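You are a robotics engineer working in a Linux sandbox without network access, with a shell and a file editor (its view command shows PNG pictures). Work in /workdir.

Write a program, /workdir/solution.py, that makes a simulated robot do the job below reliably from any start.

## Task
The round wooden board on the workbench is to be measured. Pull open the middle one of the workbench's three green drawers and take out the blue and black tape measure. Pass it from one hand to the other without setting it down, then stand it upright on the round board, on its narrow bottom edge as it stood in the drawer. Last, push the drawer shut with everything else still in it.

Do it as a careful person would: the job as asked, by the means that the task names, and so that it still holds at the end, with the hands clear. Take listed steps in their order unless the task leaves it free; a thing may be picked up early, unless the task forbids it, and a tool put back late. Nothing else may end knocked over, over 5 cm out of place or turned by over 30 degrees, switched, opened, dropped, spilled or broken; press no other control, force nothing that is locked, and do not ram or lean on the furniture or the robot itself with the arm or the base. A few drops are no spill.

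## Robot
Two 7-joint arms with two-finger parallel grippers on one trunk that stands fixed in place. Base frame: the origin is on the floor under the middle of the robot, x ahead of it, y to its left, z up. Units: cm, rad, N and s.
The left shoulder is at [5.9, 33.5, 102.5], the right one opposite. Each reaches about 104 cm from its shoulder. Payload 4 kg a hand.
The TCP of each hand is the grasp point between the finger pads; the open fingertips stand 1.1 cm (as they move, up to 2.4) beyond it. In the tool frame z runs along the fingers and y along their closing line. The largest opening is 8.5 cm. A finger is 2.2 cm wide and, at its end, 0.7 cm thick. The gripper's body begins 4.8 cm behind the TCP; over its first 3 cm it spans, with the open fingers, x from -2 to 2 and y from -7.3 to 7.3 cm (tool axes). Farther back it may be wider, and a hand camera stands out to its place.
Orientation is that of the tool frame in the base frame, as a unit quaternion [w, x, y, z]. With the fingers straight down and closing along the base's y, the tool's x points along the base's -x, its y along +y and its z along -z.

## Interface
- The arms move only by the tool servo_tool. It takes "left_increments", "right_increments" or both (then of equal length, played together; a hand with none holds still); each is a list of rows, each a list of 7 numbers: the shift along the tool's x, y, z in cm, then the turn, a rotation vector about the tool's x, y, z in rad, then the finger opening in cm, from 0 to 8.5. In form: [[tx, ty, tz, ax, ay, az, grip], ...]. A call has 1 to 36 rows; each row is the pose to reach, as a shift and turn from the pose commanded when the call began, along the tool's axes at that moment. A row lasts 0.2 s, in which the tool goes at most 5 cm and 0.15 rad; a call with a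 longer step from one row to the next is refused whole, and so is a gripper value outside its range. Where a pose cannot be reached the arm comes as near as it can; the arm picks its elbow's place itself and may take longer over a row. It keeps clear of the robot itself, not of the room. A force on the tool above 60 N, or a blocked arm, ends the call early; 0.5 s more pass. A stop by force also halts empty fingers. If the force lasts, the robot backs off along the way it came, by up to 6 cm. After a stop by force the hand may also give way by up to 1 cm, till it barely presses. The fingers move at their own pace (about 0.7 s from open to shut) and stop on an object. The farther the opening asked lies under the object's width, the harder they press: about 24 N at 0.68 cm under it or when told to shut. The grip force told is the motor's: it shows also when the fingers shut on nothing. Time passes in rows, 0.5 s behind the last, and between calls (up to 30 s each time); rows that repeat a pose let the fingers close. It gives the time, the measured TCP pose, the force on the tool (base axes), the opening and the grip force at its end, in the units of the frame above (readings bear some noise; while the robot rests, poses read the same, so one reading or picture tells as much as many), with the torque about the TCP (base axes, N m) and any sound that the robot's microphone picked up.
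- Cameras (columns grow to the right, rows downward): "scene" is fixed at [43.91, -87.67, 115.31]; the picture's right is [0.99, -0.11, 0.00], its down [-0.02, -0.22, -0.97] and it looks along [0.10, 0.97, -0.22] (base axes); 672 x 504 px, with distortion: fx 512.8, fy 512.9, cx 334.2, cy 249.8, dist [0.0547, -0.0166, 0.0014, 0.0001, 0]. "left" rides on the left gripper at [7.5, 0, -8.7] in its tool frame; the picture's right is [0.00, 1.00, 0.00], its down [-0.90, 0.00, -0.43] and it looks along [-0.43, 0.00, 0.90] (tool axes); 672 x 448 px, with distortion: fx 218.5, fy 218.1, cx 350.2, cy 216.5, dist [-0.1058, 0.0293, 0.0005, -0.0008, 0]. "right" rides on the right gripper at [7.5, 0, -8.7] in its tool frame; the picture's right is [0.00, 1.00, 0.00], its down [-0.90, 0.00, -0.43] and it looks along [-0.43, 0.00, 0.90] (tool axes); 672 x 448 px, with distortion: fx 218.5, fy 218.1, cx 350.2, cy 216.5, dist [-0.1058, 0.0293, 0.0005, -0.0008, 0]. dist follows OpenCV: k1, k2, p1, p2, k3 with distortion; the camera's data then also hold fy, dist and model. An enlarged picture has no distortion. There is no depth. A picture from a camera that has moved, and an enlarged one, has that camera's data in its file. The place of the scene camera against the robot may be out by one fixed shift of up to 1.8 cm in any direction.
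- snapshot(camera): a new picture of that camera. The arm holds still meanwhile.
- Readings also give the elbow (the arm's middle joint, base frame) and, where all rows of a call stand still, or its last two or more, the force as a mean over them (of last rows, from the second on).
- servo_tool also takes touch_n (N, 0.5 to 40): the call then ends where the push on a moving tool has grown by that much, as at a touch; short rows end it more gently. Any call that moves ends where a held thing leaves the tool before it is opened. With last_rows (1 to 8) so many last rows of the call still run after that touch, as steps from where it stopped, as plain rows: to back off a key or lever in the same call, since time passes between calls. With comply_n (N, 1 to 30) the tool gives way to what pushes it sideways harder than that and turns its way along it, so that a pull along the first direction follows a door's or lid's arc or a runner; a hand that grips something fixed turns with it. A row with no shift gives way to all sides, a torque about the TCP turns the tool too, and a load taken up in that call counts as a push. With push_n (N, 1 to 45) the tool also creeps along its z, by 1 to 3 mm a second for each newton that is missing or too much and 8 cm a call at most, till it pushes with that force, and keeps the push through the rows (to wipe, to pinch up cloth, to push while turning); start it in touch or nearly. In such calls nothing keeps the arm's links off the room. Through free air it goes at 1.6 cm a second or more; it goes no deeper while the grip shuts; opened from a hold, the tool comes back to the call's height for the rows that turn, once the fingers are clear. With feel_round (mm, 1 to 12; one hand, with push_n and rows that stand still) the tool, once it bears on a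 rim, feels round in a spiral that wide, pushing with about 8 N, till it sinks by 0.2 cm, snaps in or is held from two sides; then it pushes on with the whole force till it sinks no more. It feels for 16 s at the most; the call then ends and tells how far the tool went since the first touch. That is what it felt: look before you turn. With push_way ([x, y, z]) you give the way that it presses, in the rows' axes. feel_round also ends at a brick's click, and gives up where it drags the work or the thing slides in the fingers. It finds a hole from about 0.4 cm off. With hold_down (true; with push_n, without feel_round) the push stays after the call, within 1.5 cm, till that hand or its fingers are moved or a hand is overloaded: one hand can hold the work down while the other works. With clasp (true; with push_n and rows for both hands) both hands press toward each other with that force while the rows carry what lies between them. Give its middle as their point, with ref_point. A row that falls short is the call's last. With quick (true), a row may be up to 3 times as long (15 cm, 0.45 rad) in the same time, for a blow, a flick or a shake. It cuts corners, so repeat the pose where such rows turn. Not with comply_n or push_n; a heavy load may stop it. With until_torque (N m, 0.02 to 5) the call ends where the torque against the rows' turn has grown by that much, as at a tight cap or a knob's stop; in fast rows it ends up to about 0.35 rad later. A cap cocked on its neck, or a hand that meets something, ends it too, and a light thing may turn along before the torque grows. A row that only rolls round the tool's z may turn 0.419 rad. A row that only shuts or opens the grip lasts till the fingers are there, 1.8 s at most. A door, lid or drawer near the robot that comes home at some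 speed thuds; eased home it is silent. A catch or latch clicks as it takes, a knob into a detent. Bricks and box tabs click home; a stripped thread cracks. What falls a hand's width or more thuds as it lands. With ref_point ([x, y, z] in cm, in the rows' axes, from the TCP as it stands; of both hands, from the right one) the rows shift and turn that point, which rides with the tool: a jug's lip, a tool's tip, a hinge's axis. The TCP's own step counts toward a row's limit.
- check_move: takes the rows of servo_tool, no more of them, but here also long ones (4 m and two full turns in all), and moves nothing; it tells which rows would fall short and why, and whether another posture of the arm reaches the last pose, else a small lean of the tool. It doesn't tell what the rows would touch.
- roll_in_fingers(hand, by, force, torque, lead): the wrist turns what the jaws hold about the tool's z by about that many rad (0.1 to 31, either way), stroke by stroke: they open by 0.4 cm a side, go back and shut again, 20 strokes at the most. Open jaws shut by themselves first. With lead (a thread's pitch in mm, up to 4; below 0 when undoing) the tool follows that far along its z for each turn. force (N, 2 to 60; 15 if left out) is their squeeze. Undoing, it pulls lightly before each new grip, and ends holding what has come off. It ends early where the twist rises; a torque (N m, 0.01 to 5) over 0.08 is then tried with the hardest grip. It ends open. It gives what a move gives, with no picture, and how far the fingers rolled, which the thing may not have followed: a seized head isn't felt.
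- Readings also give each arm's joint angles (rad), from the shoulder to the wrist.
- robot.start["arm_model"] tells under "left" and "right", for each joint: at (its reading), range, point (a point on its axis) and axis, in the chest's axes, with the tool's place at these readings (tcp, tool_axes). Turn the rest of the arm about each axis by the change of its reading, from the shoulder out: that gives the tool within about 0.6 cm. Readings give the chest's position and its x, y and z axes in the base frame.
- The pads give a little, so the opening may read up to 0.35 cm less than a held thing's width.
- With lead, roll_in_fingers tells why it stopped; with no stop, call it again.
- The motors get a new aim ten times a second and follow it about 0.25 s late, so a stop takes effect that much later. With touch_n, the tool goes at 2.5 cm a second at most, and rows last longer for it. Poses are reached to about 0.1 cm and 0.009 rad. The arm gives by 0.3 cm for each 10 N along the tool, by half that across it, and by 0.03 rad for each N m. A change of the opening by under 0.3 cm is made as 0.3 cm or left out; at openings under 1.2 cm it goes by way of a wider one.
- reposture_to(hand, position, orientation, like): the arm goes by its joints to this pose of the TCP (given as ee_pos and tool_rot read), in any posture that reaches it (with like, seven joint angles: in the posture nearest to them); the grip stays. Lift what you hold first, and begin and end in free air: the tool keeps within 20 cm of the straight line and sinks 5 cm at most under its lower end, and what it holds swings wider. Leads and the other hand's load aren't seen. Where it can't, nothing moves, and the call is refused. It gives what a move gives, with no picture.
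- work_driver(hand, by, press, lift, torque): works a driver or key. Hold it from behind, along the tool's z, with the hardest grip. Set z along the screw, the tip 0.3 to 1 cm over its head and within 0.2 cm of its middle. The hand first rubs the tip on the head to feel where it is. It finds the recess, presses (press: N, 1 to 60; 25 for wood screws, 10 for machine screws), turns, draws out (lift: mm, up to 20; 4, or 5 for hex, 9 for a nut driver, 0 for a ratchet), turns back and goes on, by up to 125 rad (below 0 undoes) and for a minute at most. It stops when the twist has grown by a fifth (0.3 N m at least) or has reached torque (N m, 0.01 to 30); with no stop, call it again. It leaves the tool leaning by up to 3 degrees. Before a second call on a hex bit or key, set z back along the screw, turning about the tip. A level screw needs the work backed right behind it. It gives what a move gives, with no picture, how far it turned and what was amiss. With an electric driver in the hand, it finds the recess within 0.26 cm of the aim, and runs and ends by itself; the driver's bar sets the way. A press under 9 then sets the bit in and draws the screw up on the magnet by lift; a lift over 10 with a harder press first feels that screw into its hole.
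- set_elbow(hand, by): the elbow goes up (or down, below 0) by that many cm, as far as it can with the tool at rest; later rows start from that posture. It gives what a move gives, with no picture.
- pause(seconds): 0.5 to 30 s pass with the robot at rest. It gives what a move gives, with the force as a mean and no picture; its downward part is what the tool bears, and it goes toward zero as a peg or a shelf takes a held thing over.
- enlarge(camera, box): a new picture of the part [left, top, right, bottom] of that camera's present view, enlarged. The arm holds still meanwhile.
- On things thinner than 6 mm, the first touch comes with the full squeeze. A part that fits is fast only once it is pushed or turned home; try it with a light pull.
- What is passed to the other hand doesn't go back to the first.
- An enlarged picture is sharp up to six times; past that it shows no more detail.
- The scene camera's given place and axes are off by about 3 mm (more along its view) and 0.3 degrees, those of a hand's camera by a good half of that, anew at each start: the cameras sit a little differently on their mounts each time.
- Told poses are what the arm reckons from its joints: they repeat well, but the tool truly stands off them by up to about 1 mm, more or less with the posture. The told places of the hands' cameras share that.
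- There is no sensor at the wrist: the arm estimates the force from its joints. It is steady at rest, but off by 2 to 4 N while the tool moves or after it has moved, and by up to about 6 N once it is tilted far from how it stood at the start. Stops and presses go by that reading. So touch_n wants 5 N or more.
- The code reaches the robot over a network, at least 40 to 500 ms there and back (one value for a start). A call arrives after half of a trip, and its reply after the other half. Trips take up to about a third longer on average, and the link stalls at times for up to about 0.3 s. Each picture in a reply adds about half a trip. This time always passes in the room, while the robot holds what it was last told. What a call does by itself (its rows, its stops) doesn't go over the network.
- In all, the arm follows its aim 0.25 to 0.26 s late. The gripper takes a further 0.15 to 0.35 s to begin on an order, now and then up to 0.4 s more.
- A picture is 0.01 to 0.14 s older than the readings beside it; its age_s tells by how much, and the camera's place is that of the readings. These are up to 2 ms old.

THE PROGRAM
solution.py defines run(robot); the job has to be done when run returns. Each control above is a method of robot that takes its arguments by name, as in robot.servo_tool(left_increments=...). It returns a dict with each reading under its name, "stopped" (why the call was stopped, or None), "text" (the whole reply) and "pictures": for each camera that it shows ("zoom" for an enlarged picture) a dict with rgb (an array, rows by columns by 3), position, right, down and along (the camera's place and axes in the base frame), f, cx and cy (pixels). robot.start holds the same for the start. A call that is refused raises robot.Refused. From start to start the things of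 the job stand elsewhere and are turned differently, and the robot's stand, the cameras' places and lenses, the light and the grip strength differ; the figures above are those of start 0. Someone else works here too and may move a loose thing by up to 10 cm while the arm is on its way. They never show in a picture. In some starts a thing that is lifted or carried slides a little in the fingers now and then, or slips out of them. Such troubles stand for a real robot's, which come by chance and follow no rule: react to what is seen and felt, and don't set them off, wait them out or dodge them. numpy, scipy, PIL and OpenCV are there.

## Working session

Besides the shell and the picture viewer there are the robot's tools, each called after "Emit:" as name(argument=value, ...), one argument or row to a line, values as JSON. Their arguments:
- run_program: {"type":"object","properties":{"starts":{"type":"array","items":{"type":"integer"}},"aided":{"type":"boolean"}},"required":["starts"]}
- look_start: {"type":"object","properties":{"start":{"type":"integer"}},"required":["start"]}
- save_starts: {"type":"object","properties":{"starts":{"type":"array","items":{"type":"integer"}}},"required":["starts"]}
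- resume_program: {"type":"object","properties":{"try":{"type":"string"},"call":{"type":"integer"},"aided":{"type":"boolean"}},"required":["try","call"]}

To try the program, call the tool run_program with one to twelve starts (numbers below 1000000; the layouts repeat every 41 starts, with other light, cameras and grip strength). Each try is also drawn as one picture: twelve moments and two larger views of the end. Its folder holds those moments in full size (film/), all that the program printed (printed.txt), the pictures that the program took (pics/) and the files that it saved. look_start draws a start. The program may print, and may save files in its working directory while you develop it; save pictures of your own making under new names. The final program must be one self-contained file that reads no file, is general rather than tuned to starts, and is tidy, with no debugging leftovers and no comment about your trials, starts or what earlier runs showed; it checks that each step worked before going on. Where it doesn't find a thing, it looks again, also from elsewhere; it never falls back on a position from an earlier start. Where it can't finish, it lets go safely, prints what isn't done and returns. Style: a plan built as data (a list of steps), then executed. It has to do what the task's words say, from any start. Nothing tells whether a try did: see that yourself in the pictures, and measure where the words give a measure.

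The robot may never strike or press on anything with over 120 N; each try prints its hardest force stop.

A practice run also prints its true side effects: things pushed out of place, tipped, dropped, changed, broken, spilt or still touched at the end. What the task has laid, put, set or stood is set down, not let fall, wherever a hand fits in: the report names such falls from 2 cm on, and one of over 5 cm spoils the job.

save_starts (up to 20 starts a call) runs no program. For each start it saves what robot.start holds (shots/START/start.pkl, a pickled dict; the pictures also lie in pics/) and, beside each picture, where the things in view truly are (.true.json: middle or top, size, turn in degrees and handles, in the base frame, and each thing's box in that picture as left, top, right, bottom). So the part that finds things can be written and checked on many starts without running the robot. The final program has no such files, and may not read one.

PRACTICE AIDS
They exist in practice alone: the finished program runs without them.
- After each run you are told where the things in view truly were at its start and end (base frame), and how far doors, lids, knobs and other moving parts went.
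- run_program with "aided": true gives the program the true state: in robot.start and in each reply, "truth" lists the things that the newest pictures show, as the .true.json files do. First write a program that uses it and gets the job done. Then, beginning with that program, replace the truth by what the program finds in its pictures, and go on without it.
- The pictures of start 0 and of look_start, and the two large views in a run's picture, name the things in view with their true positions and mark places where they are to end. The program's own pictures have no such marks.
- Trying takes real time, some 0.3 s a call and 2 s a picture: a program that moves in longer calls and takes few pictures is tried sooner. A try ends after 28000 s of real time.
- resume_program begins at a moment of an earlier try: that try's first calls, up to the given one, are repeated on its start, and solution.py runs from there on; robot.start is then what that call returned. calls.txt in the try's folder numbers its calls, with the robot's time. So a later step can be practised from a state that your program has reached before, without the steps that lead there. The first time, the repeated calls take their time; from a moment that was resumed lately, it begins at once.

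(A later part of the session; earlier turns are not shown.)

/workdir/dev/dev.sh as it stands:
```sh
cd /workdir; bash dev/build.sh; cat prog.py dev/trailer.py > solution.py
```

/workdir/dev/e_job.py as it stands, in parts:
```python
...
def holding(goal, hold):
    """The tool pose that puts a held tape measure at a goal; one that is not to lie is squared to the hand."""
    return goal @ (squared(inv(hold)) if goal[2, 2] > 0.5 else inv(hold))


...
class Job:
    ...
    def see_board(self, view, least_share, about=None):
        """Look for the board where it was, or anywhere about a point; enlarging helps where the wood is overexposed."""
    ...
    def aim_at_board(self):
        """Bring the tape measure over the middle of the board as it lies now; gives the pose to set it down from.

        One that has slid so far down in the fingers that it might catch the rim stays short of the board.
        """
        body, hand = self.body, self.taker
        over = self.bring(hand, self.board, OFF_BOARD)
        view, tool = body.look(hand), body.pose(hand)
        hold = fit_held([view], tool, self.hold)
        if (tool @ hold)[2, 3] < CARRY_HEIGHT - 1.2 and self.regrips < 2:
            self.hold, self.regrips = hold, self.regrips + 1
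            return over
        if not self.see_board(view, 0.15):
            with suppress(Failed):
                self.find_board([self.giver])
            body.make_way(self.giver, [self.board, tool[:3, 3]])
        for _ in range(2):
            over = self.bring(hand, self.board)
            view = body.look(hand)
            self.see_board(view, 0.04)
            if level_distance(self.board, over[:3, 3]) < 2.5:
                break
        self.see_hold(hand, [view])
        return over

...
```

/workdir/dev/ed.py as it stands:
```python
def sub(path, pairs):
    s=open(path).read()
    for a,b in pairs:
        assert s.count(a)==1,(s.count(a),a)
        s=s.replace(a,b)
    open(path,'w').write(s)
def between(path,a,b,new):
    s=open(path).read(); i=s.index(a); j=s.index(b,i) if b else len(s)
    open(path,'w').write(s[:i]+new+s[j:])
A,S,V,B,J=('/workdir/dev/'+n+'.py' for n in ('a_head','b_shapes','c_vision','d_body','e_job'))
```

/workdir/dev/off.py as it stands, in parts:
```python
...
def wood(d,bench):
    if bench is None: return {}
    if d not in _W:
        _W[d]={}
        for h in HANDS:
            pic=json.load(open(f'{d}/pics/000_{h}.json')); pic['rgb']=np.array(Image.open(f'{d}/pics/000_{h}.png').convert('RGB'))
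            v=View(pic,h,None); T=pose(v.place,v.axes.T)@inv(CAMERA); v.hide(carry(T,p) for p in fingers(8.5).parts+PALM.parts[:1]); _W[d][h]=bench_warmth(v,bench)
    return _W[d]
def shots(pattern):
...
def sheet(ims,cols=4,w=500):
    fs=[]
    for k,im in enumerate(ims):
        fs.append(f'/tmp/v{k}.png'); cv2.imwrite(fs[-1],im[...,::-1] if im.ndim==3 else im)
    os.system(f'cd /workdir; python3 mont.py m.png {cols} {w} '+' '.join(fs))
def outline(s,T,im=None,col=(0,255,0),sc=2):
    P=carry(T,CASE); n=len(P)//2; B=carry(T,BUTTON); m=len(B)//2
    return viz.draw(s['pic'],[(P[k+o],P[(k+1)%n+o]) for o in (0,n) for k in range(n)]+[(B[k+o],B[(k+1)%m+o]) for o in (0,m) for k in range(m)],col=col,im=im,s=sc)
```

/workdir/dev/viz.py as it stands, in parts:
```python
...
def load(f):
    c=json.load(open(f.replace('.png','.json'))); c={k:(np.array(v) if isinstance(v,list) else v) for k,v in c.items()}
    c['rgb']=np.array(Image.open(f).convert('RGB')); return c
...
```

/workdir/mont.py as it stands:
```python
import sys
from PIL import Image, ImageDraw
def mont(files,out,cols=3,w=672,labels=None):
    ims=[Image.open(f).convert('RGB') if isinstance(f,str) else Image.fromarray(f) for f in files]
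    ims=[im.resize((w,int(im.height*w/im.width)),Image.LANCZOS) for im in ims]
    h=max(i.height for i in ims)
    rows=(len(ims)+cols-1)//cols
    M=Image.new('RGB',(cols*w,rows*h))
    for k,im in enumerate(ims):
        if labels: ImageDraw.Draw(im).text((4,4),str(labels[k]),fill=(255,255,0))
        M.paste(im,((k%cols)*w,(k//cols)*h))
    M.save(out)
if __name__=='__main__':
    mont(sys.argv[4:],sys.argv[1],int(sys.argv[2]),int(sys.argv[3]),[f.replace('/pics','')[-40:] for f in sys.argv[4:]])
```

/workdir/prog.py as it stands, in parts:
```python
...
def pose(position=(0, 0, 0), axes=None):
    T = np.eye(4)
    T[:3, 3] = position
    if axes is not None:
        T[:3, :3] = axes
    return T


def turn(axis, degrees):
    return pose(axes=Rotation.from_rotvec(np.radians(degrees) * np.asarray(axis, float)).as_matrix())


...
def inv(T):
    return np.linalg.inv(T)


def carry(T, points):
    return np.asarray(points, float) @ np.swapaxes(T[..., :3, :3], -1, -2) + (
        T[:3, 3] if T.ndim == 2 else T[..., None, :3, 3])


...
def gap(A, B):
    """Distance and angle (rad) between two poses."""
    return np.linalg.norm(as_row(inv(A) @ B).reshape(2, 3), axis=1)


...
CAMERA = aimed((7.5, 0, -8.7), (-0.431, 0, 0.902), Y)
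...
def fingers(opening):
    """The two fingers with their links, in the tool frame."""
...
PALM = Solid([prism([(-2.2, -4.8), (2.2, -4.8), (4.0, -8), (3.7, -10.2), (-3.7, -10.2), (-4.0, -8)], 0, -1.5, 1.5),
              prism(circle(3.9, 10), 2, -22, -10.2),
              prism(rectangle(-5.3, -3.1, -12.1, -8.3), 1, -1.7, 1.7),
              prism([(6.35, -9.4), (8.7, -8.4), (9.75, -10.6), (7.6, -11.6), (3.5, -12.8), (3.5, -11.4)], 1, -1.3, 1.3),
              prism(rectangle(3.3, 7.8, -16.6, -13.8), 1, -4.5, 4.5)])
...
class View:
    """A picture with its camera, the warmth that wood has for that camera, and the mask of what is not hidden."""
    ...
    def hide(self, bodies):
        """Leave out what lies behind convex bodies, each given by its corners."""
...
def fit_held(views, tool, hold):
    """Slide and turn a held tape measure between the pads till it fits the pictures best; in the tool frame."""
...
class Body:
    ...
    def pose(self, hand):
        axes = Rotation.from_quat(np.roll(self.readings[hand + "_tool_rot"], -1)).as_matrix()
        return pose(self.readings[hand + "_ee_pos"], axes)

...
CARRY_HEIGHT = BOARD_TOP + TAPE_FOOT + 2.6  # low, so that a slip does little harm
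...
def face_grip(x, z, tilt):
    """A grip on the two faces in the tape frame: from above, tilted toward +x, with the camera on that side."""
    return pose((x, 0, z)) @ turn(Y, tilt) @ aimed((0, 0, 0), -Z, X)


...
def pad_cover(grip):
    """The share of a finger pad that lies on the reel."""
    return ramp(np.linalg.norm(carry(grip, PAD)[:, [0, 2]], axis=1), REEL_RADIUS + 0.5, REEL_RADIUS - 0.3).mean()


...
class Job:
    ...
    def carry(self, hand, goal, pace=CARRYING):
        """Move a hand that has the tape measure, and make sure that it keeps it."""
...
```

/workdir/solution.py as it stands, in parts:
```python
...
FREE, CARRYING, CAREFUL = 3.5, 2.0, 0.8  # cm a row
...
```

```bash
cd /workdir; for d in runs/016* runs/023* runs/029* runs/030*; do echo "$d $(grep -i 'see_hold\|fit_held' $d/log.txt | cut -c1-90 | tr '\n' '|' | cut -c1-260)"; done
```

```text
runs/016_start10279 [58 152s] see_hold moved [-0.05 -0.47  1.02]  prior |
runs/016_start10282 [57 142s] see_hold moved [ 0.17 -0.32  0.5 ]  prior |[69 168s] see_hold moved [0.05 0.15 2.19]  prior |
runs/016_start1033 [43 104s] see_hold moved [ 0.2  -0.27  0.96]  prior |[55 130s] see_hold moved [0.26 0.22 0.23]  prior |
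runs/016_start1053 [44 105s] see_hold moved [ 0.15 -0.09  0.27]  prior |[60 134s] see_hold moved [-0.73  0.21 -0.54]  prior |
runs/016_start32 [55 138s] see_hold moved [ 0.01 -0.23  2.63]  prior |[67 163s] see_hold moved [ 0.12  0.29 -0.91]  prior |
runs/016_start34 [56 140s] see_hold moved [-0.05 -0.86 -0.5 ]  prior |[59 141s] see_hold moved [-0.01 -0.05 -1.46]  prior |[87 201s] see_hold moved [ 0.05 -0.52 -3.62]  prior |
runs/016_start38 [38 96s] see_hold moved [-0.29 -0.16 -1.29]  prior |[59 135s] see_hold moved [-0.05  0.35  0.24]  prior |
runs/016_start39 [31 82s] see_hold moved [ 0.14 -0.19 -1.52]  prior |[43 106s] see_hold moved [-0.14  0.13 -4.02]  prior |
runs/016_start40 [33 90s] see_hold moved [ 0.06 -0.19 -0.01]  prior |[45 116s] see_hold moved [ 0.68  0.56 -2.13]  prior |
runs/016_start73 [55 130s] see_hold moved [-0.09 -0.03 -2.75]  prior |[67 154s] see_hold moved [0.29 0.29 5.  ]  prior |
runs/023_start1230 [30 73s] see_hold moved [ 0.04 -0.21 -0.84]  prior |[42 99s] see_hold moved [ 0.4   0.44 -0.56]  prior |
runs/023_start1236 [31 84s] see_hold moved [ 0.02 -0.06 -2.93]  prior |[43 113s] see_hold moved [0.22 0.3  2.8 ]  prior |
runs/023_start1243 [33 95s] see_hold moved [ 0.12 -0.49 -2.14]  prior |[45 127s] see_hold moved [0.32 0.34 3.59]  prior |
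runs/023_start1244 [32 86s] see_hold moved [-0.02 -0.04 -1.95]  prior |[44 114s] see_hold moved [-0.23  0.12  0.18]  prior |
runs/023_start1250 [31 79s] see_hold moved [-0.25 -0.25 -1.14]  prior |[43 104s] see_hold moved [ 0.26 -0.36  1.93]  prior |
runs/023_start1256 [49 127s] see_hold moved [ 0.22 -0.31  1.17]  prior |[61 152s] see_hold moved [-0.27 -0.32  0.6 ]  prior |
runs/023_start1259 [42 108s] see_hold moved [-0.09 -0.14 -0.91]  prior |[54 137s] see_hold moved [-0.01  0.    1.06]  prior |
runs/023_start1263 [32 94s] see_hold moved [-0.01 -0.13  0.4 ]  prior |[44 121s] see_hold moved [-0.4  -0.23  1.83]  prior |
runs/023_start1264 [55 135s] see_hold moved [-0.15 -0.34  0.49]  prior |[67 161s] see_hold moved [-0.29  0.36 -2.64]  prior |
runs/023_start1266 [47 118s] see_hold moved [ 0.11 -0.42 -1.25]  prior |[59 144s] see_hold moved [ 0.36  0.42 -0.37]  prior |
runs/023_start1267 [30 82s] see_hold moved [ 0.22 -0.51 -1.85]  prior |[42 112s] see_hold moved [-0.03  0.09  0.35]  prior |
runs/023_start1268 [30 74s] see_hold moved [ 0.05 -0.09 -0.82]  prior |[42 100s] see_hold moved [-0.03 -0.03  0.38]  prior |
runs/029_start2058 [43 120s] see_hold moved [-0.16 -0.28  0.48]  prior |[55 148s] see_hold moved [ 0.32  0.38 -0.65]  prior |
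runs/029_start2060 [31 88s] see_hold moved [ 0.09 -0.3  -1.88]  prior |[43 116s] see_hold moved [-0.15  0.02  0.57]  prior |
runs/029_start2063 [33 89s] see_hold moved [ 0.04 -0.06 -1.65]  prior |[45 118s] see_hold moved [0.33 0.36 0.88]  prior |
runs/029_start2064 [34 93s] see_hold moved [-0.34 -0.54  3.29]  prior |[46 123s] see_hold moved [-0.06  0.04 -2.76]  prior |
runs/029_start2072 [57 155s] see_hold moved [-0.27 -0.16 -2.13]  prior |[69 182s] see_hold moved [ 0.75  0.98 -2.45]  prior |
runs/029_start2076 [38 89s] see_hold moved [-0.14 -0.65 -0.41]  prior |[50 115s] see_hold moved [ 0.23 -0.32 -0.46]  prior |
runs/029_start2078 [44 111s] see_hold moved [ 0.   -0.14  0.08]  prior |[56 137s] see_hold moved [-0.02  0.11  0.51]  prior |
runs/029_start2079 [42 104s] see_hold moved [ 0.05 -0.46  0.54]  prior |[54 130s] see_hold moved [ 0.58  0.59 -0.12]  prior |
runs/029_start2082 [54 131s] see_hold moved [ 0.1 -0.3 -2.1]  prior |[66 158s] see_hold moved [0.07 0.19 0.86]  prior |
runs/029_start2083 [31 88s] see_hold moved [-0.19 -0.22  1.24]  prior |[43 115s] see_hold moved [-0.3   0.14  0.39]  prior |
runs/029_start2084 [55 133s] see_hold moved [ 0.01 -1.95 -0.2 ]  prior |[58 135s] see_hold moved [-0.06  0.04  0.87]  prior |[89 195s] see_hold moved [ 0.16 -0.59  1.75]  prior |
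runs/029_start2088 [30 85s] see_hold moved [ 0.23 -0.51 -2.62]  prior |[42 114s] see_hold moved [-0.11 -0.48 -0.93]  prior |
runs/030_start2050 [30 88s] see_hold moved [-0.03 -0.26 -0.91]  prior |[42 114s] see_hold moved [0.15 0.22 0.26]  prior |
runs/030_start2051 [31 86s] see_hold moved [ 0.2  -0.22 -1.86]  prior |[43 114s] see_hold moved [ 0.09 -0.04  2.92]  prior |
runs/030_start2052 [29 74s] see_hold moved [-0.17 -0.11  1.03]  prior |[41 101s] see_hold moved [ 0.3  -0.48 -0.21]  prior |
runs/030_start2053 [32 87s] see_hold moved [-0.16 -0.07 -0.02]  prior |[44 115s] see_hold moved [-0.09 -0.13  2.08]  prior |
runs/030_start2054 [33 94s] see_hold moved [-0.12 -0.14  1.15]  prior |[45 121s] see_hold moved [-0.23  0.01  0.8 ]  prior |
runs/030_start2055 [31 84s] see_hold moved [-0.12  0.01  2.43]  prior |[43 110s] see_hold moved [ 0.76  0.95 -6.67]  prior |
runs/030_start2056 [31 84s] see_hold moved [-0.02 -0.41 -0.51]  prior |[43 112s] see_hold moved [ 0.51  0.58 -0.12]  prior |
runs/030_start2057 [29 78s] see_hold moved [-0.03 -0.23 -1.75]  prior |[41 105s] see_hold moved [ 0.12 -0.18 -2.54]  prior |
runs/030_start2059 [31 80s] see_hold moved [-0.18 -0.24 -2.83]  prior |[43 104s] see_hold moved [0.11 0.3  3.7 ]  prior |
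runs/030_start2061 [30 82s] see_hold moved [-0.01 -0.25  0.71]  prior |[42 110s] see_hold moved [ 0.65  0.77 -3.92]  prior |
runs/030_start2062 [30 89s] see_hold moved [ 0.   -0.02 -0.01]  prior |[42 117s] see_hold moved [ 0.22  0.19 -0.44]  prior |
runs/030_start2065 [30 80s] see_hold moved [-0.2  -1.31  8.5 ]  prior |[33 84s] see_hold moved [ 0.06 -0.01 -1.36]  prior |[45 111s] see_hold moved [ 0.4   0.39 -0.28]  prior |
```

```bash
cd /workdir; grep -v "^    " runs/016_start10279/log.txt | cut -c1-200 | sed -n 12,60p; echo; grep -v "^    " runs/016_start34/log.txt | cut -c1-200 | sed -n 14,40p; echo; grep -v "^    " runs/029_start2084/log.txt | cut -c1-200 | sed -n 14,50p
```

```text
[36 96s] serv left stopped in row 7 (left hand): the held thing left the tool; the commanded pose is now the measured one
[37 98s] == take the tape measure out
[43 111s] see_board False 0.4 [88.05 -4.74 87.  ] 
[43 111s] see_tape [17.22 12.   72.  ] 180 up=1 
[46 123s] see_tape [17.27 12.2  72.  ] 178 up=1 
[52 140s] == pass it to the other hand
[58 152s] see_hold moved [-0.05 -0.47  1.02]  prior 
[64 166s] == stand it on the round board
[66 172s] == stand it on the round board
[67 174s] == stand it on the round board
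[68 176s] == stand it on the round board
[73 187s] serv right stopped in row 22 (right hand): the force on the tool changed by as much as was asked; the commanded pose now lies on the row's line, as far along as the tool got
[78 195s] see_board True 0.4 [88.05 -4.34 87.  ] 
[78 195s] see_tape [37.43 -1.06 88.4 ] -101 up=1 

[50 126s] == pass it to the other hand
[56 140s] see_hold moved [-0.05 -0.86 -0.5 ]  prior 
[59 141s] see_hold moved [-0.01 -0.05 -1.46]  prior 
[65 154s] == stand it on the round board
[68 162s] serv right stopped in row 7 (right hand): the held thing left the tool; the commanded pose is now the measured one
[69 164s] == stand it on the round board
[73 172s] see_board True 0.4 [ 87.66 -11.38  87.  ] 
[73 172s] see_tape [42.98  4.7  88.4 ] 75 up=1 
[76 180s] see_tape [43.2   4.74 88.4 ] 72 up=1 
[85 198s] see_board True 0.15 [ 88.06 -11.78  87.  ] 
[87 201s] see_board True 0.04 [ 88.06 -11.78  87.  ] 
[87 201s] see_hold moved [ 0.05 -0.52 -3.62]  prior 
[89 207s] serv right stopped in row 22 (right hand): the force on the tool changed by as much as was asked; the commanded pose now lies on the row's line, as far along as the tool got
[94 214s] see_board True 0.4 [ 88.06 -11.78  87.  ] 
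[94 214s] see_tape [ 66.09 -14.72  90.4 ] 15 up=1 
[94 214s] == move the hands away
[95 221s] == push the drawer shut
[112 268s] serv right heard: thud
[113 272s] serv right stopped in row 14 (right hand): the force on the tool changed by as much as was asked; the commanded pose now lies on the row's line, as far along as the tool got
[116 277s] == clear the hands

[50 125s] == pass it to the other hand
[55 133s] see_hold moved [ 0.01 -1.95 -0.2 ]  prior 
[58 135s] see_hold moved [-0.06  0.04  0.87]  prior 
[64 148s] == stand it on the round board
[70 162s] serv right stopped in row 9 (right hand): the force on the tool changed by as much as was asked; the commanded pose now lies on the row's line, as far along as the tool got
[71 164s] serv right stopped in row 8 (right hand): the force on the tool changed by as much as was asked; the commanded pose now lies on the row's line, as far along as the tool got
[76 170s] see_board True 0.4 [ 88.02 -11.78  87.  ] 
[76 170s] see_tape [56.42 -5.12 88.4 ] -21 up=1 
[79 177s] see_tape [56.46 -5.36 88.4 ] -23 up=1 
[87 192s] see_board True 0.15 [ 87.62 -11.38  87.  ] 
[89 195s] see_board True 0.04 [ 88.02 -11.78  87.  ] 
[89 195s] see_hold moved [ 0.16 -0.59  1.75]  prior 
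[91 202s] serv right stopped in row 26 (right hand): the force on the tool changed by as much as was asked; the commanded pose now lies on the row's line, as far along as the tool got
[96 209s] see_board True 0.4 [ 88.02 -11.78  87.  ] 
[96 209s] see_tape [ 65.28 -14.53  90.4 ] -14 up=1 
[96 209s] == move the hands away
[97 214s] == push the drawer shut
[114 258s] serv right stopped in row 12 (right hand): the force on the tool changed by as much as was asked; the commanded pose now lies on the row's line, as far along as the tool got
[117 263s] == clear the hands
```

```bash
cd /workdir; cat dev/off.py | head -60; cat dev/resume.py | head -70; ls runs/029_start2084; cat runs/034_start4139/pics/056_right.json
```

```text
import sys,pickle,glob,os,time,json
sys.path[:0]=['/workdir','/workdir/dev']
from prog import *
import viz
from PIL import Image
np.set_printoptions(precision=2,suppress=True,linewidth=200)
_W={}
def wood(d,bench):
    if bench is None: return {}
    if d not in _W:
        _W[d]={}
        for h in HANDS:
            pic=json.load(open(f'{d}/pics/000_{h}.json')); pic['rgb']=np.array(Image.open(f'{d}/pics/000_{h}.png').convert('RGB'))
            v=View(pic,h,None); T=pose(v.place,v.axes.T)@inv(CAMERA); v.hide(carry(T,p) for p in fingers(8.5).parts+PALM.parts[:1]); _W[d][h]=bench_warmth(v,bench)
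    return _W[d]
def shots(pattern):
    for d in sorted(glob.glob('/workdir/runs/'+pattern)):
        if not os.path.exists(d+'/shots.pkl'): continue
        S=pickle.load(open(d+'/shots.pkl','rb')); F=[f for f in sorted(glob.glob(d+'/pics/*.png')) if '/000_' not in f]
        for s,f in zip(S,F):
            s['file']=f; s['name']=f.split('runs/')[1].replace('/pics','')[:-4]; s['pic']['rgb']=np.array(Image.open(f).convert('RGB'))
            b=Body.__new__(Body); b.readings=s['readings']; s['body']=b; b.wood=wood(d,s['known'].get('bench')); s['view']=b.view(s['pic'],s['cam'])
            j=Job.__new__(Job); j.body=b; j.hold=j.tape=None; vars(j).update(s['known']); s['job']=j
            s['true']=lambda n,s=s: next((t for k,t in s['truth'].items() if n in k),None)
            yield s
def sheet(ims,cols=4,w=500):
    fs=[]
    for k,im in enumerate(ims):
        fs.append(f'/tmp/v{k}.png'); cv2.imwrite(fs[-1],im[...,::-1] if im.ndim==3 else im)
    os.system(f'cd /workdir; python3 mont.py m.png {cols} {w} '+' '.join(fs))
def outline(s,T,im=None,col=(0,255,0),sc=2):
    P=carry(T,CASE); n=len(P)//2; B=carry(T,BUTTON); m=len(B)//2
    return viz.draw(s['pic'],[(P[k+o],P[(k+1)%n+o]) for o in (0,n) for k in range(n)]+[(B[k+o],B[(k+1)%m+o]) for o in (0,m) for k in range(m)],col=col,im=im,s=sc)


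# ---------------------------------------------------------------- resume harness (development only)
KNOWN = None
_init_before = Job.__init__


def _resumed(job, robot):
    robot.start.setdefault("arm_model", KNOWN["arm_model"])
    body = job.body = Body(robot)
    _STATE["job"] = job
    job.bench, job.board, job.tape, job.meeting = np.array(KNOWN["bench"]), np.array(KNOWN["board"]), None, None
    job.giver, job.taker, job.hold, job.rolled, job.way_back = "left", "right", np.array(KNOWN["hold"]), False, {}
    job.tries, job.regrips = dict.fromkeys(HANDS, 0), 0
    body.wood = KNOWN["wood"]
    body.obstacles["bench"] = (job.bench, BENCH + BENCH_CLUTTER + NEIGHBOURS)
    job.put_drawer(np.array(KNOWN["drawer"]))


Job.__init__ = _resumed
PLAN = PLAN[4:]
calls.txt
film
film.png
log.txt
pics
printed.txt
shots.pkl
solution.py
{"position": [62.79, 5.74, 102.5], "right": [0.6619, -0.7496, -0.002], "down": [-0.5692, -0.5008, -0.6521], "along": [0.4878, 0.4327, -0.7582], "f": 218.5, "cx": 350.2, "cy": 216.5, "fy": 218.1, "dist": [-0.1058, 0.0293, 0.0005, -0.0008, 0], "model": "radial", "age_s": 0.068}
```

```bash
cd /workdir; export OMP_NUM_THREADS=1 OPENBLAS_NUM_THREADS=1; cat > t21.py <<'E'
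import sys; sys.path.insert(0,'/workdir/dev')
from off import *
ims=[]
def report(name,view,tool,prior,pic):
    h=fit_held([view],tool,prior)
    T0,T=tool@prior,tool@h
    print(name,'z',T0[2,3].round(2),'->',T[2,3].round(2),'shift',(T[:3,3]-T0[:3,3]),'rot',np.degrees(gap(prior,h)[1]).round(0),'cover',pad_cover(inv(prior)).round(2),'->',pad_cover(inv(h)).round(2),'grip',inv(h)[:3,3])
    return T0,T
# every first look of the taker after the pass
for pat in ('029_*','030_*','023_*'):
    seen=set()
    for s in shots(pat):
        d=s['name'].split('/')[0]
        if s['step'] and s['step'].startswith('stand') and d not in seen:
            seen.add(d)
            tool=s['body'].pose(s['cam']); T0,T=report(s['name'],s['view'],tool,s['known']['hold'],s['pic'])
            if '2084' in d: ims.append(outline(s,T,outline(s,T0,col=(255,0,0))))
d='/workdir/runs/034_start4139/pics/'
pic=json.load(open(d+'056_right.json')); pic['rgb']=np.array(Image.open(d+'056_right.png').convert('RGB'))
v=View(pic,'right',None); tool=pose(v.place,v.axes.T)@inv(CAMERA); v.hide(carry(tool,p) for p in fingers(3.1).parts+PALM.parts[:1])
tilt=np.degrees(np.arccos(-tool[2,2])); print('tilt',tilt,'tool z',tool[2,3]-CARRY_HEIGHT)
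for x in (-1.5,-2.1,-2.7):
  for flip in (0,180):
    prior=inv(face_grip(x,tool[2,3]-CARRY_HEIGHT,-tilt)); prior=prior@turn(Z,flip)
    T0,T=report(f'4139 {x} {flip}',v,tool,prior,pic)
    if x==-2.1: ims.append(outline({'pic':pic},T,outline({'pic':pic},T0,col=(255,0,0))))
sheet([im[250:750,450:950] for im in ims],3,500)
E
timeout 500 python3 t21.py
```

```text
029_start2058/072_right z 92.95 -> 93.28 shift [-0.16 -0.04  0.32] rot 2.0 cover 0.93 -> 0.92 grip [ 1.39  0.03 -0.84]
029_start2060/057_left z 93.1 -> 93.16 shift [-0.13  0.01  0.06] rot 1.0 cover 0.97 -> 0.98 grip [-1.09  0.05 -0.6 ]
029_start2063/061_right z 92.98 -> 92.96 shift [ 0.02 -0.18 -0.02] rot 4.0 cover 0.81 -> 0.76 grip [ 2.08 -0.   -0.71]
029_start2064/061_right z 93.09 -> 93.0 shift [ 0.08 -0.03 -0.09] rot 2.0 cover 0.95 -> 0.95 grip [-1.33 -0.04 -0.76]
029_start2072/090_right z 93.04 -> 93.69 shift [-0.27 -0.08  0.65] rot 2.0 cover 0.97 -> 0.89 grip [ 0.98  0.01 -1.24]
029_start2076/063_left z 93.09 -> 92.91 shift [ 0.19 -0.01 -0.17] rot 2.0 cover 0.98 -> 0.96 grip [-1.43 -0.01 -0.14]
029_start2078/072_right z 92.97 -> 92.92 shift [ 0.07  0.03 -0.05] rot 1.0 cover 0.94 -> 0.93 grip [-1.6   0.03 -0.33]
029_start2079/069_right z 93.11 -> 93.51 shift [-0.28 -0.1   0.4 ] rot 2.0 cover 0.98 -> 1.0 grip [ 0.92 -0.01 -0.32]
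029_start2082/087_right z 92.98 -> 93.23 shift [0.04 0.02 0.25] rot 3.0 cover 0.94 -> 0.88 grip [ 1.35 -0.02 -1.14]
029_start2083/056_right z 92.93 -> 92.54 shift [ 0.34  0.12 -0.39] rot 7.0 cover 0.91 -> 0.86 grip [-1.78  0.   -0.7 ]
029_start2084/090_right z 92.97 -> 89.94 shift [-0.49  0.27 -3.03] rot 3.0 cover 0.98 -> 0.34 grip [-0.79 -0.03  3.1 ]
029_start2088/056_right z 92.91 -> 92.85 shift [ 0.    0.   -0.05] rot 1.0 cover 0.99 -> 0.99 grip [-1.2  -0.    0.04]
030_start2050/056_right z 93.01 -> 93.33 shift [-0.19 -0.39  0.31] rot 1.0 cover 0.99 -> 1.0 grip [ 0.72 -0.04 -0.57]
030_start2051/056_right z 93.0 -> 92.91 shift [ 0.11  0.08 -0.09] rot 3.0 cover 0.97 -> 0.97 grip [-1.31  0.02 -0.56]
030_start2052/052_right z 93.15 -> 92.63 shift [ 0.37 -0.11 -0.52] rot 1.0 cover 0.76 -> 0.66 grip [-2.54  0.04  0.02]
030_start2053/057_right z 93.04 -> 93.01 shift [-0.09 -0.04 -0.03] rot 0.0 cover 0.93 -> 0.95 grip [-1.4  -0.01 -0.56]
030_start2054/059_right z 92.99 -> 93.09 shift [-0.1  -0.07  0.1 ] rot 3.0 cover 0.9 -> 0.91 grip [-1.45 -0.01 -0.91]
030_start2055/056_right z 93.02 -> 93.67 shift [-0.64 -0.37  0.64] rot 6.0 cover 0.99 -> 0.95 grip [ 0.31 -0.01 -1.  ]
030_start2056/056_right z 93.05 -> 93.58 shift [-0.34 -0.25  0.52] rot 1.0 cover 0.95 -> 0.88 grip [ 0.84  0.01 -1.37]
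030_start2057/053_right z 93.03 -> 92.98 shift [ 0.04 -0.01 -0.04] rot 4.0 cover 0.95 -> 0.95 grip [-1.35  0.04 -0.75]
030_start2059/055_right z 92.96 -> 93.31 shift [-0.12 -0.06  0.35] rot 4.0 cover 0.98 -> 0.96 grip [ 1.11  0.07 -0.81]
030_start2061/056_right z 93.01 -> 93.75 shift [-0.32 -0.24  0.74] rot 0.0 cover 0.97 -> 0.88 grip [ 0.82  0.02 -1.3 ]
030_start2062/055_right z 92.93 -> 93.12 shift [-0.06  0.01  0.19] rot 2.0 cover 0.9 -> 0.88 grip [ 1.45  0.04 -1.07]
030_start2065/058_right z 93.13 -> 94.12 shift [-0.66 -0.34  0.98] rot 6.0 cover 0.98 -> 0.96 grip [ 0.44 -0.   -0.99]
023_start1230/053_right z 93.03 -> 93.51 shift [-0.49  0.11  0.48] rot 1.0 cover 0.95 -> 0.96 grip [ 0.92 -0.01 -1.04]
023_start1236/057_right z 92.94 -> 93.37 shift [-0.18 -0.21  0.43] rot 3.0 cover 0.83 -> 0.8 grip [ 1.61  0.03 -1.2 ]
023_start1243/062_right z 93.12 -> 93.58 shift [-0.06  0.37  0.46] rot 4.0 cover 0.85 -> 0.93 grip [ 1.54 -0.   -0.63]
023_start1244/058_right z 93.02 -> 92.97 shift [-0.16  0.06 -0.05] rot 2.0 cover 0.98 -> 0.99 grip [-1.01 -0.03 -0.31]
023_start1250/056_right z 93.05 -> 92.63 shift [ 0.26  0.16 -0.42] rot 2.0 cover 0.97 -> 0.94 grip [-1.53  0.04 -0.17]
023_start1256/080_left z 92.91 -> 92.71 shift [ 0.16 -0.05 -0.2 ] rot 0.0 cover 0.98 -> 0.96 grip [ 1.38  0.   -0.35]
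023_start1259/071_right z 92.92 -> 93.0 shift [0.14 0.01 0.08] rot 2.0 cover 0.98 -> 0.96 grip [ 1.37 -0.02 -0.24]
023_start1263/059_right z 92.9 -> 92.96 shift [-0.08 -0.03  0.06] rot 2.0 cover 0.89 -> 0.9 grip [-1.5  -0.02 -0.91]
023_start1264/087_right z 92.98 -> 93.14 shift [-0.1   0.06  0.16] rot 2.0 cover 0.96 -> 0.94 grip [-1.11 -0.   -1.01]
023_start1266/075_right z 93.1 -> 93.22 shift [0.08 0.03 0.12] rot 4.0 cover 0.9 -> 0.86 grip [ 1.67  0.01 -0.89]
023_start1267/054_right z 93.03 -> 93.18 shift [-0.04 -0.03  0.15] rot 1.0 cover 0.99 -> 0.99 grip [-1.07  0.09 -0.19]
023_start1268/054_right z 92.99 -> 92.82 shift [ 0.03  0.02 -0.17] rot 2.0 cover 0.98 -> 0.98 grip [-1.27 -0.02 -0.15]
tilt 66.23606683331877 tool z -0.8703504191221612
4139 -1.5 0 z 93.0 -> 90.09 shift [-1.15 -1.01 -2.91] rot 3.0 cover 0.91 -> 0.78 grip [-0.08 -0.    2.03]
4139 -1.5 180 z 93.0 -> 91.83 shift [-2.09 -1.84 -1.17] rot 15.0 cover 0.91 -> 0.79 grip [-1.31 -0.   -0.05]
4139 -2.1 0 z 93.0 -> 89.75 shift [-1.32 -1.16 -3.25] rot 1.0 cover 0.74 -> 0.65 grip [-0.29 -0.    2.39]
4139 -2.1 180 z 93.0 -> 89.68 shift [-0.03 -0.02 -3.32] rot 27.0 cover 0.74 -> 0.46 grip [2.95 0.   1.25]
4139 -2.7 0 z 93.0 -> 88.71 shift [-1.21 -1.05 -4.29] rot 1.0 cover 0.53 -> 0.24 grip [-1.07 -0.    3.43]
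4139 -2.7 180 z 93.0 -> 89.62 shift [-0.35 -0.3  -3.38] rot 25.0 cover 0.53 -> 0.41 grip [3.08 0.   1.35]
```

View /workdir/m.png

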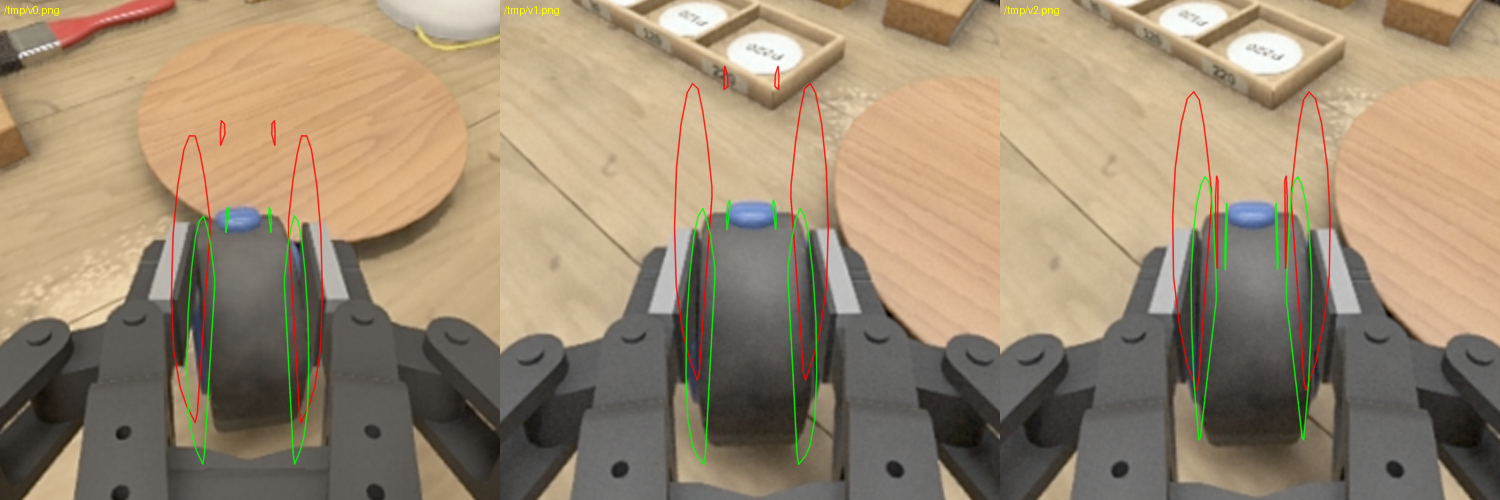

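```bash
cd /workdir; python3 - <<'E'
import sys; sys.path.insert(0,'dev')
from ed import *
sub(J,[('''        One that has slid so far down in the fingers that it might catch the rim stays short of the board.
        """''','''        One that has slid down in the fingers is lifted clear of the rim; if it has all but left the pads, it stays
        short of the board to be gripped afresh.
        """'''),
('''        if (tool @ hold)[2, 3] < CARRY_HEIGHT - 1.2 and self.regrips < 2:
            self.hold, self.regrips = hold, self.regrips + 1
            return over
        if not self.see_board(view, 0.15):
            with suppress(Failed):
''','''        seen = self.see_board(view, 0.15)
        if (tool @ hold)[2, 3] < CARRY_HEIGHT - 1.2:
            self.hold = hold
            if pad_cover(inv(hold)) < 0.2 and self.regrips < 2:
                self.regrips += 1
                return over
            self.carry(hand, holding(over, hold), CAREFUL)
        if not seen:
            with suppress(Failed):
''')])
E
sed -n '/def aim_at_board/,/def clear_hands/p' dev/e_job.py; bash dev/dev.sh; tail -3 solution.py
```

```text
    def aim_at_board(self):
        """Bring the tape measure over the middle of the board as it lies now; gives the pose to set it down from.

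        One that has slid down in the fingers is lifted clear of the rim; if it has all but left the pads, it stays
        short of the board to be gripped afresh.
        """
        body, hand = self.body, self.taker
        over = self.bring(hand, self.board, OFF_BOARD)
        view, tool = body.look(hand), body.pose(hand)
        hold = fit_held([view], tool, self.hold)
        seen = self.see_board(view, 0.15)
        if (tool @ hold)[2, 3] < CARRY_HEIGHT - 1.2:
            self.hold = hold
            if pad_cover(inv(hold)) < 0.2 and self.regrips < 2:
                self.regrips += 1
                return over
            self.carry(hand, holding(over, hold), CAREFUL)
        if not seen:
            with suppress(Failed):
                self.find_board([self.giver])
            body.make_way(self.giver, [self.board, tool[:3, 3]])
        for _ in range(2):
            over = self.bring(hand, self.board)
            view = body.look(hand)
            self.see_board(view, 0.04)
            if level_distance(self.board, over[:3, 3]) < 2.5:
                break
        self.see_hold(hand, [view])
        return over

    def clear_hands(self):
    finally:
        open("log.txt", "w").write("\n".join(_LOG) + "\n")
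        _pickle.dump(_SHOTS, open("shots.pkl", "wb"))
```

Emit:
run_program(
  starts=[4139,2084],
)

```text
start 4139: the program ran to its end; ended at 180 s after 63 calls; force stops 0; side effects: none; picture: runs/035_start4139/film.png
truly, at the start (base frame, cm): measuring drawer middle [71.9, 13.0, 71.5], slid to 0.0 (shut 0.0, open 32.0); cherry cheese board middle [81.3, 3.8, 86.0], turned -92.0 degrees
truly, at the end (base frame, cm): measuring drawer middle [71.9, 13.0, 71.5], slid to -0.0 (shut 0.0, open 32.0); tape measure middle [81.5, 3.6, 90.3], turned 42.0 degrees; cherry cheese board middle [81.3, 3.8, 86.0], turned -92.0 degrees
truly, parts that move: measuring drawer slides from 0 (shut) to 320 (open) mm: 0 at the start, 0 to 224.8 on the way, -0 at the end; rest clamp lever turns from 0 (shut) to 70 (open) degrees: 0 at the start, 0 to 0 on the way, 0 at the end; abrasives drawer slides from 0 (shut) to 320 (open) mm: 0 at the start, 0 to 0 on the way, 0 at the end; finishes cupboard door turns from 0 (shut) to 105 (open) degrees: 0 at the start, 0 to 0 on the way, 0 at the end; lathe parts drawer slides from 0 (shut) to 320 (open) mm: 0 at the start, 0 to 0 on the way, 0 at the end; tool rest turns from -30 (shut) to 10 (open) degrees: -0 at the start, -0 to -0 on the way, -0 at the end
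Done.

start 2084: the program ran to its end; ended at 251 s after 100 calls; force stops 0; side effects: none; picture: runs/035_start2084/film.png
truly, at the start (base frame, cm): 
truly, at the end (base frame, cm): measuring drawer middle [71.9, 3.0, 71.5], slid to 0.0 (shut 0.0, open 32.0); tape measure middle [87.6, -11.4, 90.3], turned -15.0 degrees; cherry cheese board middle [87.9, -11.8, 86.0], turned -89.0 degrees; belt door middle [11.8, 87.4, 103.0], turned to 0.0 degrees (shut 0.0, open 85.0); start button middle [13.0, 90.1, 118.8], slid to -0.0 (shut 0.0, open 0.4); stop button middle [8.0, 90.1, 118.8], slid to -0.0 (shut 0.0, open 0.4); hand brush middle [81.5, -43.9, 88.9], turned 92.0 degrees
truly, parts that move: measuring drawer slides from 0 (shut) to 320 (open) mm: 224.9 at the start, 0 to 295.5 on the way, 0 at the end; belt door turns from 0 (shut) to 85 (open) degrees: 0 at the start, 0 to 0 on the way, 0 at the end; start button slides from 0 (shut) to 4 (open) mm: -0 at the start, -0 to -0 on the way, -0 at the end; base clamp lever turns from 0 (shut) to 60 (open) degrees: 0 at the start, 0 to 0 on the way, 0 at the end; stop button slides from 0 (shut) to 4 (open) mm: -0 at the start, -0 to -0 on the way, -0 at the end; calliper leg turns from 0 (shut) to 70 (open) degrees: 0 at the start, 0 to 0 on the way, 0 at the end; abrasives drawer slides from 0 (shut) to 320 (open) mm: 0 at the start, 0 to 0 on the way, 0 at the end; finishes cupboard door turns from 0 (shut) to 105 (open) degrees: 0 at the start, 0 to 0 on the way, 0 at the end
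Done.
```

```bash
cd /workdir; for s in 4139 2084; do sed -n '/== pass/,/== move/p' runs/035_start$s/log.txt | cut -c1-130 | sed 's/ q=.*//' ; echo; done; A=$(ls runs/035_start4139/pics/*.png | tail -3); B=$(ls runs/035_start2084/pics/*.png | tail -3); python3 mont.py m.png 3 500 $A $B
```

```text
[25 74s] == pass it to the other hand
    26 serv l p=[41.2  21.35 95.52] w=3.2,8.51 G=37.9 F=[-2.6  3.3 -1.4]
    27 serv l p=[61.18 13.9  95.55] w=3.2,8.51 G=37.7 F=[-0.9  1.1 -1.2]
    28 repo r p=[ 50.17 -13.28 102.35] w=3.2,8.51 G=0.0 F=[0.9 0.1 1.6]
    29 repo r p=[61.14 -0.81 97.37] w=3.2,8.51 G=0.1 F=[ 0.7 -1.2  0.9]
[31 86s] see_hold moved [-0.28 -0.43 -3.51]  prior 
    32 serv l p=[61.15 13.94 95.52] w=3.2,8.51 G=37.7 F=[-0.4  1.7 -1.7]
    33 serv r p=[61.17  5.79 93.85] w=3.2,6.05 G=0.0 F=[ 1.4 -0.6  0. ]
    34 serv r p=[61.17 11.4  91.9 ] w=3.2,6.05 G=0.1 F=[0.7 2.2 2.1]
    35 serv r p=[61.12 11.38 91.85] w=3.2,3.2 G=38.3 F=[-0.8  2.   1.7]
    36 serv l p=[61.17 13.95 95.51] w=4.84,3.2 G=0.1 F=[-0.7  1.7  2.3]
    37 serv l p=[ 61.18  13.9  104.47] w=4.84,3.2 G=0.0 F=[-1.5  0.8  0.6]
[37 102s] == stand it on the round board
    38 serv l p=[ 34.99  58.01 109.91] w=8.51,3.2 G=0.1 F=[-2.3  0.1  1.8]
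    39 serv r p=[61.12 11.48 91.85] w=8.51,3.2 G=37.6 F=[0.5 0.9 1. ]
    40 serv r p=[66.57  8.96 92.49] w=8.51,3.2 G=37.5 F=[ 1.3 -0.7 -3.3]
[41 110s] see_board True 0.15 [81.17  3.43 87.  ] 
    42 serv r p=[80.16  2.58 92.29] w=8.51,3.2 G=37.6 F=[ 2.6 -1.8 -2.7]
[43 114s] see_board True 0.04 [81.17  3.83 87.  ] 
[43 114s] see_hold moved [-0.18  0.19  2.35]  prior 
    44 serv r p=[80.44  2.76 92.44] w=8.51,3.2 G=37.8 F=[ 1.1 -0.6 -1.5]
    45 serv r p=[80.44  2.8  89.82] w=8.51,3.2 G=37.6 F=[0.6 0.2 1.5]
[45 122s] serv right stopped in row 26 (right hand): the force on the tool changed by as much as was asked; the commanded pose now
    46 serv r p=[80.44  2.79 89.82] w=8.51,3.2 G=37.6 F=[0.6 0.3 1.8]
    47 serv r p=[80.44  2.79 89.8 ] w=8.51,6.05 G=0.0 F=[0.5 0.5 2.1]
    48 serv r p=[76.26 -1.   91.97] w=8.51,6.05 G=0.2 F=[1.  0.4 0.5]
    49 serv r p=[ 72.07  -4.6  100.25] w=8.51,8.51 G=0.0 F=[1.9 0.5 1.3]
[50 130s] see_board True 0.4 [81.17  3.83 87.  ] 
[50 130s] see_tape [52.57 -9.32 90.4 ] 41 up=1 
[50 130s] == move the hands away

[50 131s] == pass it to the other hand
    51 serv l p=[42.27 14.5  96.38] w=3.2,8.52 G=43.7 F=[ 0.7  0.4 -2.6]
    52 serv l p=[61.36 15.38 96.4 ] w=3.2,8.52 G=43.8 F=[ 0.9  1.2 -2.6]
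    53 repo r p=[61.22  1.5  97.39] w=3.2,8.52 G=0.0 F=[ 0.4  1.6 -0.5]
[55 140s] see_hold moved [ 0.08 -0.3  -1.57]  prior 
    56 serv l p=[61.33 15.42 96.44] w=3.2,8.52 G=43.9 F=[ 1.1  1.6 -1.9]
    57 serv r p=[61.41  8.26 94.33] w=3.2,6.04 G=0.1 F=[ 1.2  2.3 -0.2]
    58 serv r p=[61.4  13.77 92.08] w=3.2,6.04 G=0.1 F=[ 1.3  0.7 -0.9]
    59 serv r p=[61.36 13.82 92.08] w=3.2,3.2 G=42.9 F=[ 1.3  1.5 -0.7]
    60 serv l p=[61.34 15.41 96.42] w=4.84,3.2 G=0.0 F=[ 1.4  1.1 -0.1]
    61 serv l p=[ 61.23  15.46 105.47] w=4.84,3.2 G=0.1 F=[-0.3  0.7  0.1]
[61 153s] == stand it on the round board
    62 serv l p=[ 35.04  57.94 110.04] w=8.52,3.2 G=0.1 F=[1.  0.1 1. ]
    63 serv r p=[61.35 13.84 92.01] w=8.52,3.2 G=43.0 F=[ 0.4  1.5 -1.5]
    64 serv r p=[76.25 -0.79 92.35] w=8.52,3.2 G=42.9 F=[ 0.8  2.5 -3.8]
[65 163s] see_board True 0.15 [ 87.62 -11.38  87.  ] 
    66 serv r p=[ 86.54 -10.95  92.45] w=8.52,3.2 G=43.1 F=[ 1.1  2.3 -3.8]
[67 166s] see_board True 0.04 [ 88.02 -11.78  87.  ] 
[67 166s] see_hold moved [-0.04  0.07 -1.16]  prior 
    68 serv r p=[ 86.5  -11.21  92.55] w=8.52,3.2 G=42.7 F=[ 1.9  2.2 -4. ]
    69 serv r p=[ 86.56 -11.15  89.49] w=8.52,3.2 G=43.8 F=[ 0.4  1.  -0.5]
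[69 174s] serv right stopped in row 30 (right hand): the force on the tool changed by as much as was asked; the commanded pose now
    70 serv r p=[ 86.57 -11.14  89.5 ] w=8.52,3.2 G=43.1 F=[ 0.7  1.2 -1.4]
    71 serv r p=[ 86.58 -11.14  89.52] w=8.52,6.04 G=0.1 F=[ 0.4  1.7 -2.1]
    72 serv r p=[81.31 -9.79 92.16] w=8.52,6.04 G=0.0 F=[ 0.5  0.6 -1. ]
    73 serv r p=[ 76.07  -8.35 100.69] w=8.52,8.52 G=0.2 F=[ 2.6  1.3 -1.3]
[74 181s] see_board True 0.4 [ 87.62 -11.78  87.  ] 
[74 181s] see_tape [ 65.43 -14.79  90.4 ] -14 up=1 
[74 181s] == move the hands away
```

View /workdir/m.png

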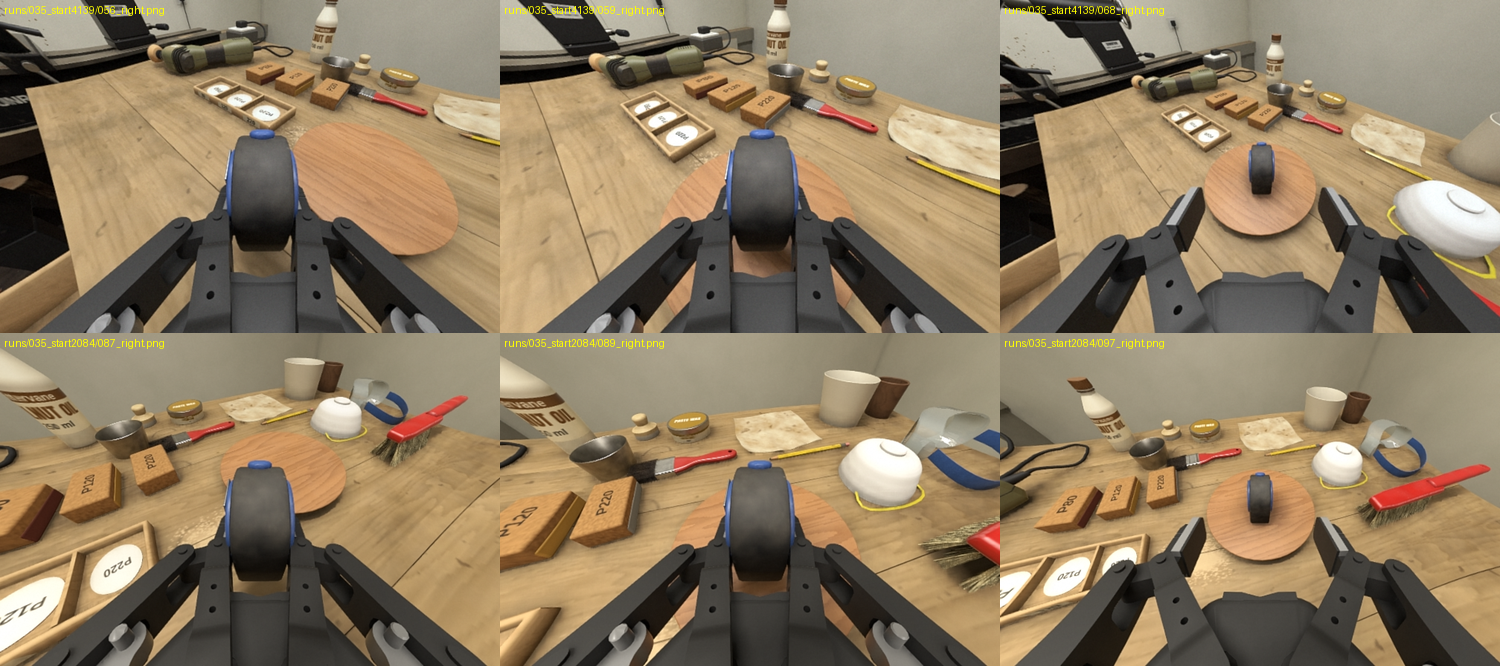

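```bash
cd /workdir; export OMP_NUM_THREADS=1 OPENBLAS_NUM_THREADS=1; cat dev/dev.sh; ls shots | head -50 | tr '\n' ' '; cat > t22.py <<'E'
import sys; sys.path.insert(0,'/workdir/dev')
from off import *
run_,n,lay=sys.argv[1],int(sys.argv[2]),sys.argv[3]
s=[s for s in shots(run_) if s['n']==n][0]
k=s['known']; st=pickle.load(open(f'/workdir/shots/{lay}/start.pkl','rb'))
KNOWN=dict(bench=k['bench'].tolist(),board=k['board'].tolist(),hold=k['hold'].tolist(),drawer=k['drawer'].tolist(),wood={h:float(w) for h,w in s['body'].wood.items()},arm_model=st['arm_model'])
r=open('/workdir/dev/resume.py').read().replace('KNOWN = None','KNOWN = '+repr(json.loads(json.dumps(KNOWN,default=lambda a:np.asarray(a).tolist())))).replace('PLAN[4:]','PLAN[6:]').replace('    body.wood =','    body.orders["right"] = 0\n    body.wood =')
open('/workdir/solution.py','a').write(r)
E
bash dev/dev.sh; python3 t22.py '035_start4139' 41 39; tail -22 solution.py | cut -c1-200
```

```text
cd /workdir; bash dev/build.sh; cat prog.py dev/trailer.py > solution.py
0 1 10 11 12 13 14 15 16 17 18 19 2 20 21 22 23 24 25 26 27 28 29 3 30 31 32 33 34 35 36 37 38 39 4 40 5 6 7 8 9 

# ---------------------------------------------------------------- resume harness (development only)
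KNOWN = {'bench': [[0.9999996093706697, 0.0008838882893803402, 0.0, 51.182562310581616], [-0.0008838882893803397, 0.9999996093706697, 0.0, 12.855208572367559], [0.0, 0.0, 1.0, 0.0], [0.0, 0.0, 0.0, 1.
_init_before = Job.__init__


def _resumed(job, robot):
    robot.start.setdefault("arm_model", KNOWN["arm_model"])
    body = job.body = Body(robot)
    _STATE["job"] = job
    job.bench, job.board, job.tape, job.meeting = np.array(KNOWN["bench"]), np.array(KNOWN["board"]), None, None
    job.giver, job.taker, job.hold, job.rolled, job.way_back = "left", "right", np.array(KNOWN["hold"]), False, {}
    job.tries, job.regrips = dict.fromkeys(HANDS, 0), 0
    body.orders["right"] = 0
    body.wood = KNOWN["wood"]
    body.obstacles["bench"] = (job.bench, BENCH + BENCH_CLUTTER + NEIGHBOURS)
    job.put_drawer(np.array(KNOWN["drawer"]))


Job.__init__ = _resumed
PLAN = PLAN[6:]
```

Emit:
resume_program(
  try="runs/034_start4139",
  call=40,
)

```text
start 4139: the program ran to its end; ended at 191 s after 28 calls; force stops 0; side effects: none; picture: runs/036_start4139/film.png
truly, at the start (base frame, cm): measuring drawer middle [71.9, 13.0, 71.5], slid to 0.0 (shut 0.0, open 32.0); cherry cheese board middle [81.3, 3.8, 86.0], turned -92.0 degrees
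truly, at the end (base frame, cm): measuring drawer middle [71.9, 13.0, 71.5], slid to 0.0 (shut 0.0, open 32.0); tape measure middle [82.3, 4.4, 90.3], turned 42.0 degrees; cherry cheese board middle [81.3, 3.8, 86.0], turned -92.0 degrees; rest clamp lever middle [58.3, 87.2, 95.0], turned to 0.0 degrees (shut 0.0, open 70.0); hand brush middle [81.5, -34.0, 88.9], turned 92.0 degrees
truly, parts that move: measuring drawer slides from 0 (shut) to 320 (open) mm: 0 at the start, 0 to 223.7 on the way, 0 at the end; rest clamp lever turns from 0 (shut) to 70 (open) degrees: 0 at the start, 0 to 0 on the way, 0 at the end; abrasives drawer slides from 0 (shut) to 320 (open) mm: 0 at the start, 0 to 0 on the way, 0 at the end; finishes cupboard door turns from 0 (shut) to 105 (open) degrees: 0 at the start, 0 to 0 on the way, 0 at the end; lathe parts drawer slides from 0 (shut) to 320 (open) mm: 0 at the start, 0 to 0 on the way, 0 at the end; tool rest turns from -30 (shut) to 10 (open) degrees: -0 at the start, -0 to -0 on the way, -0 at the end
Done.
```

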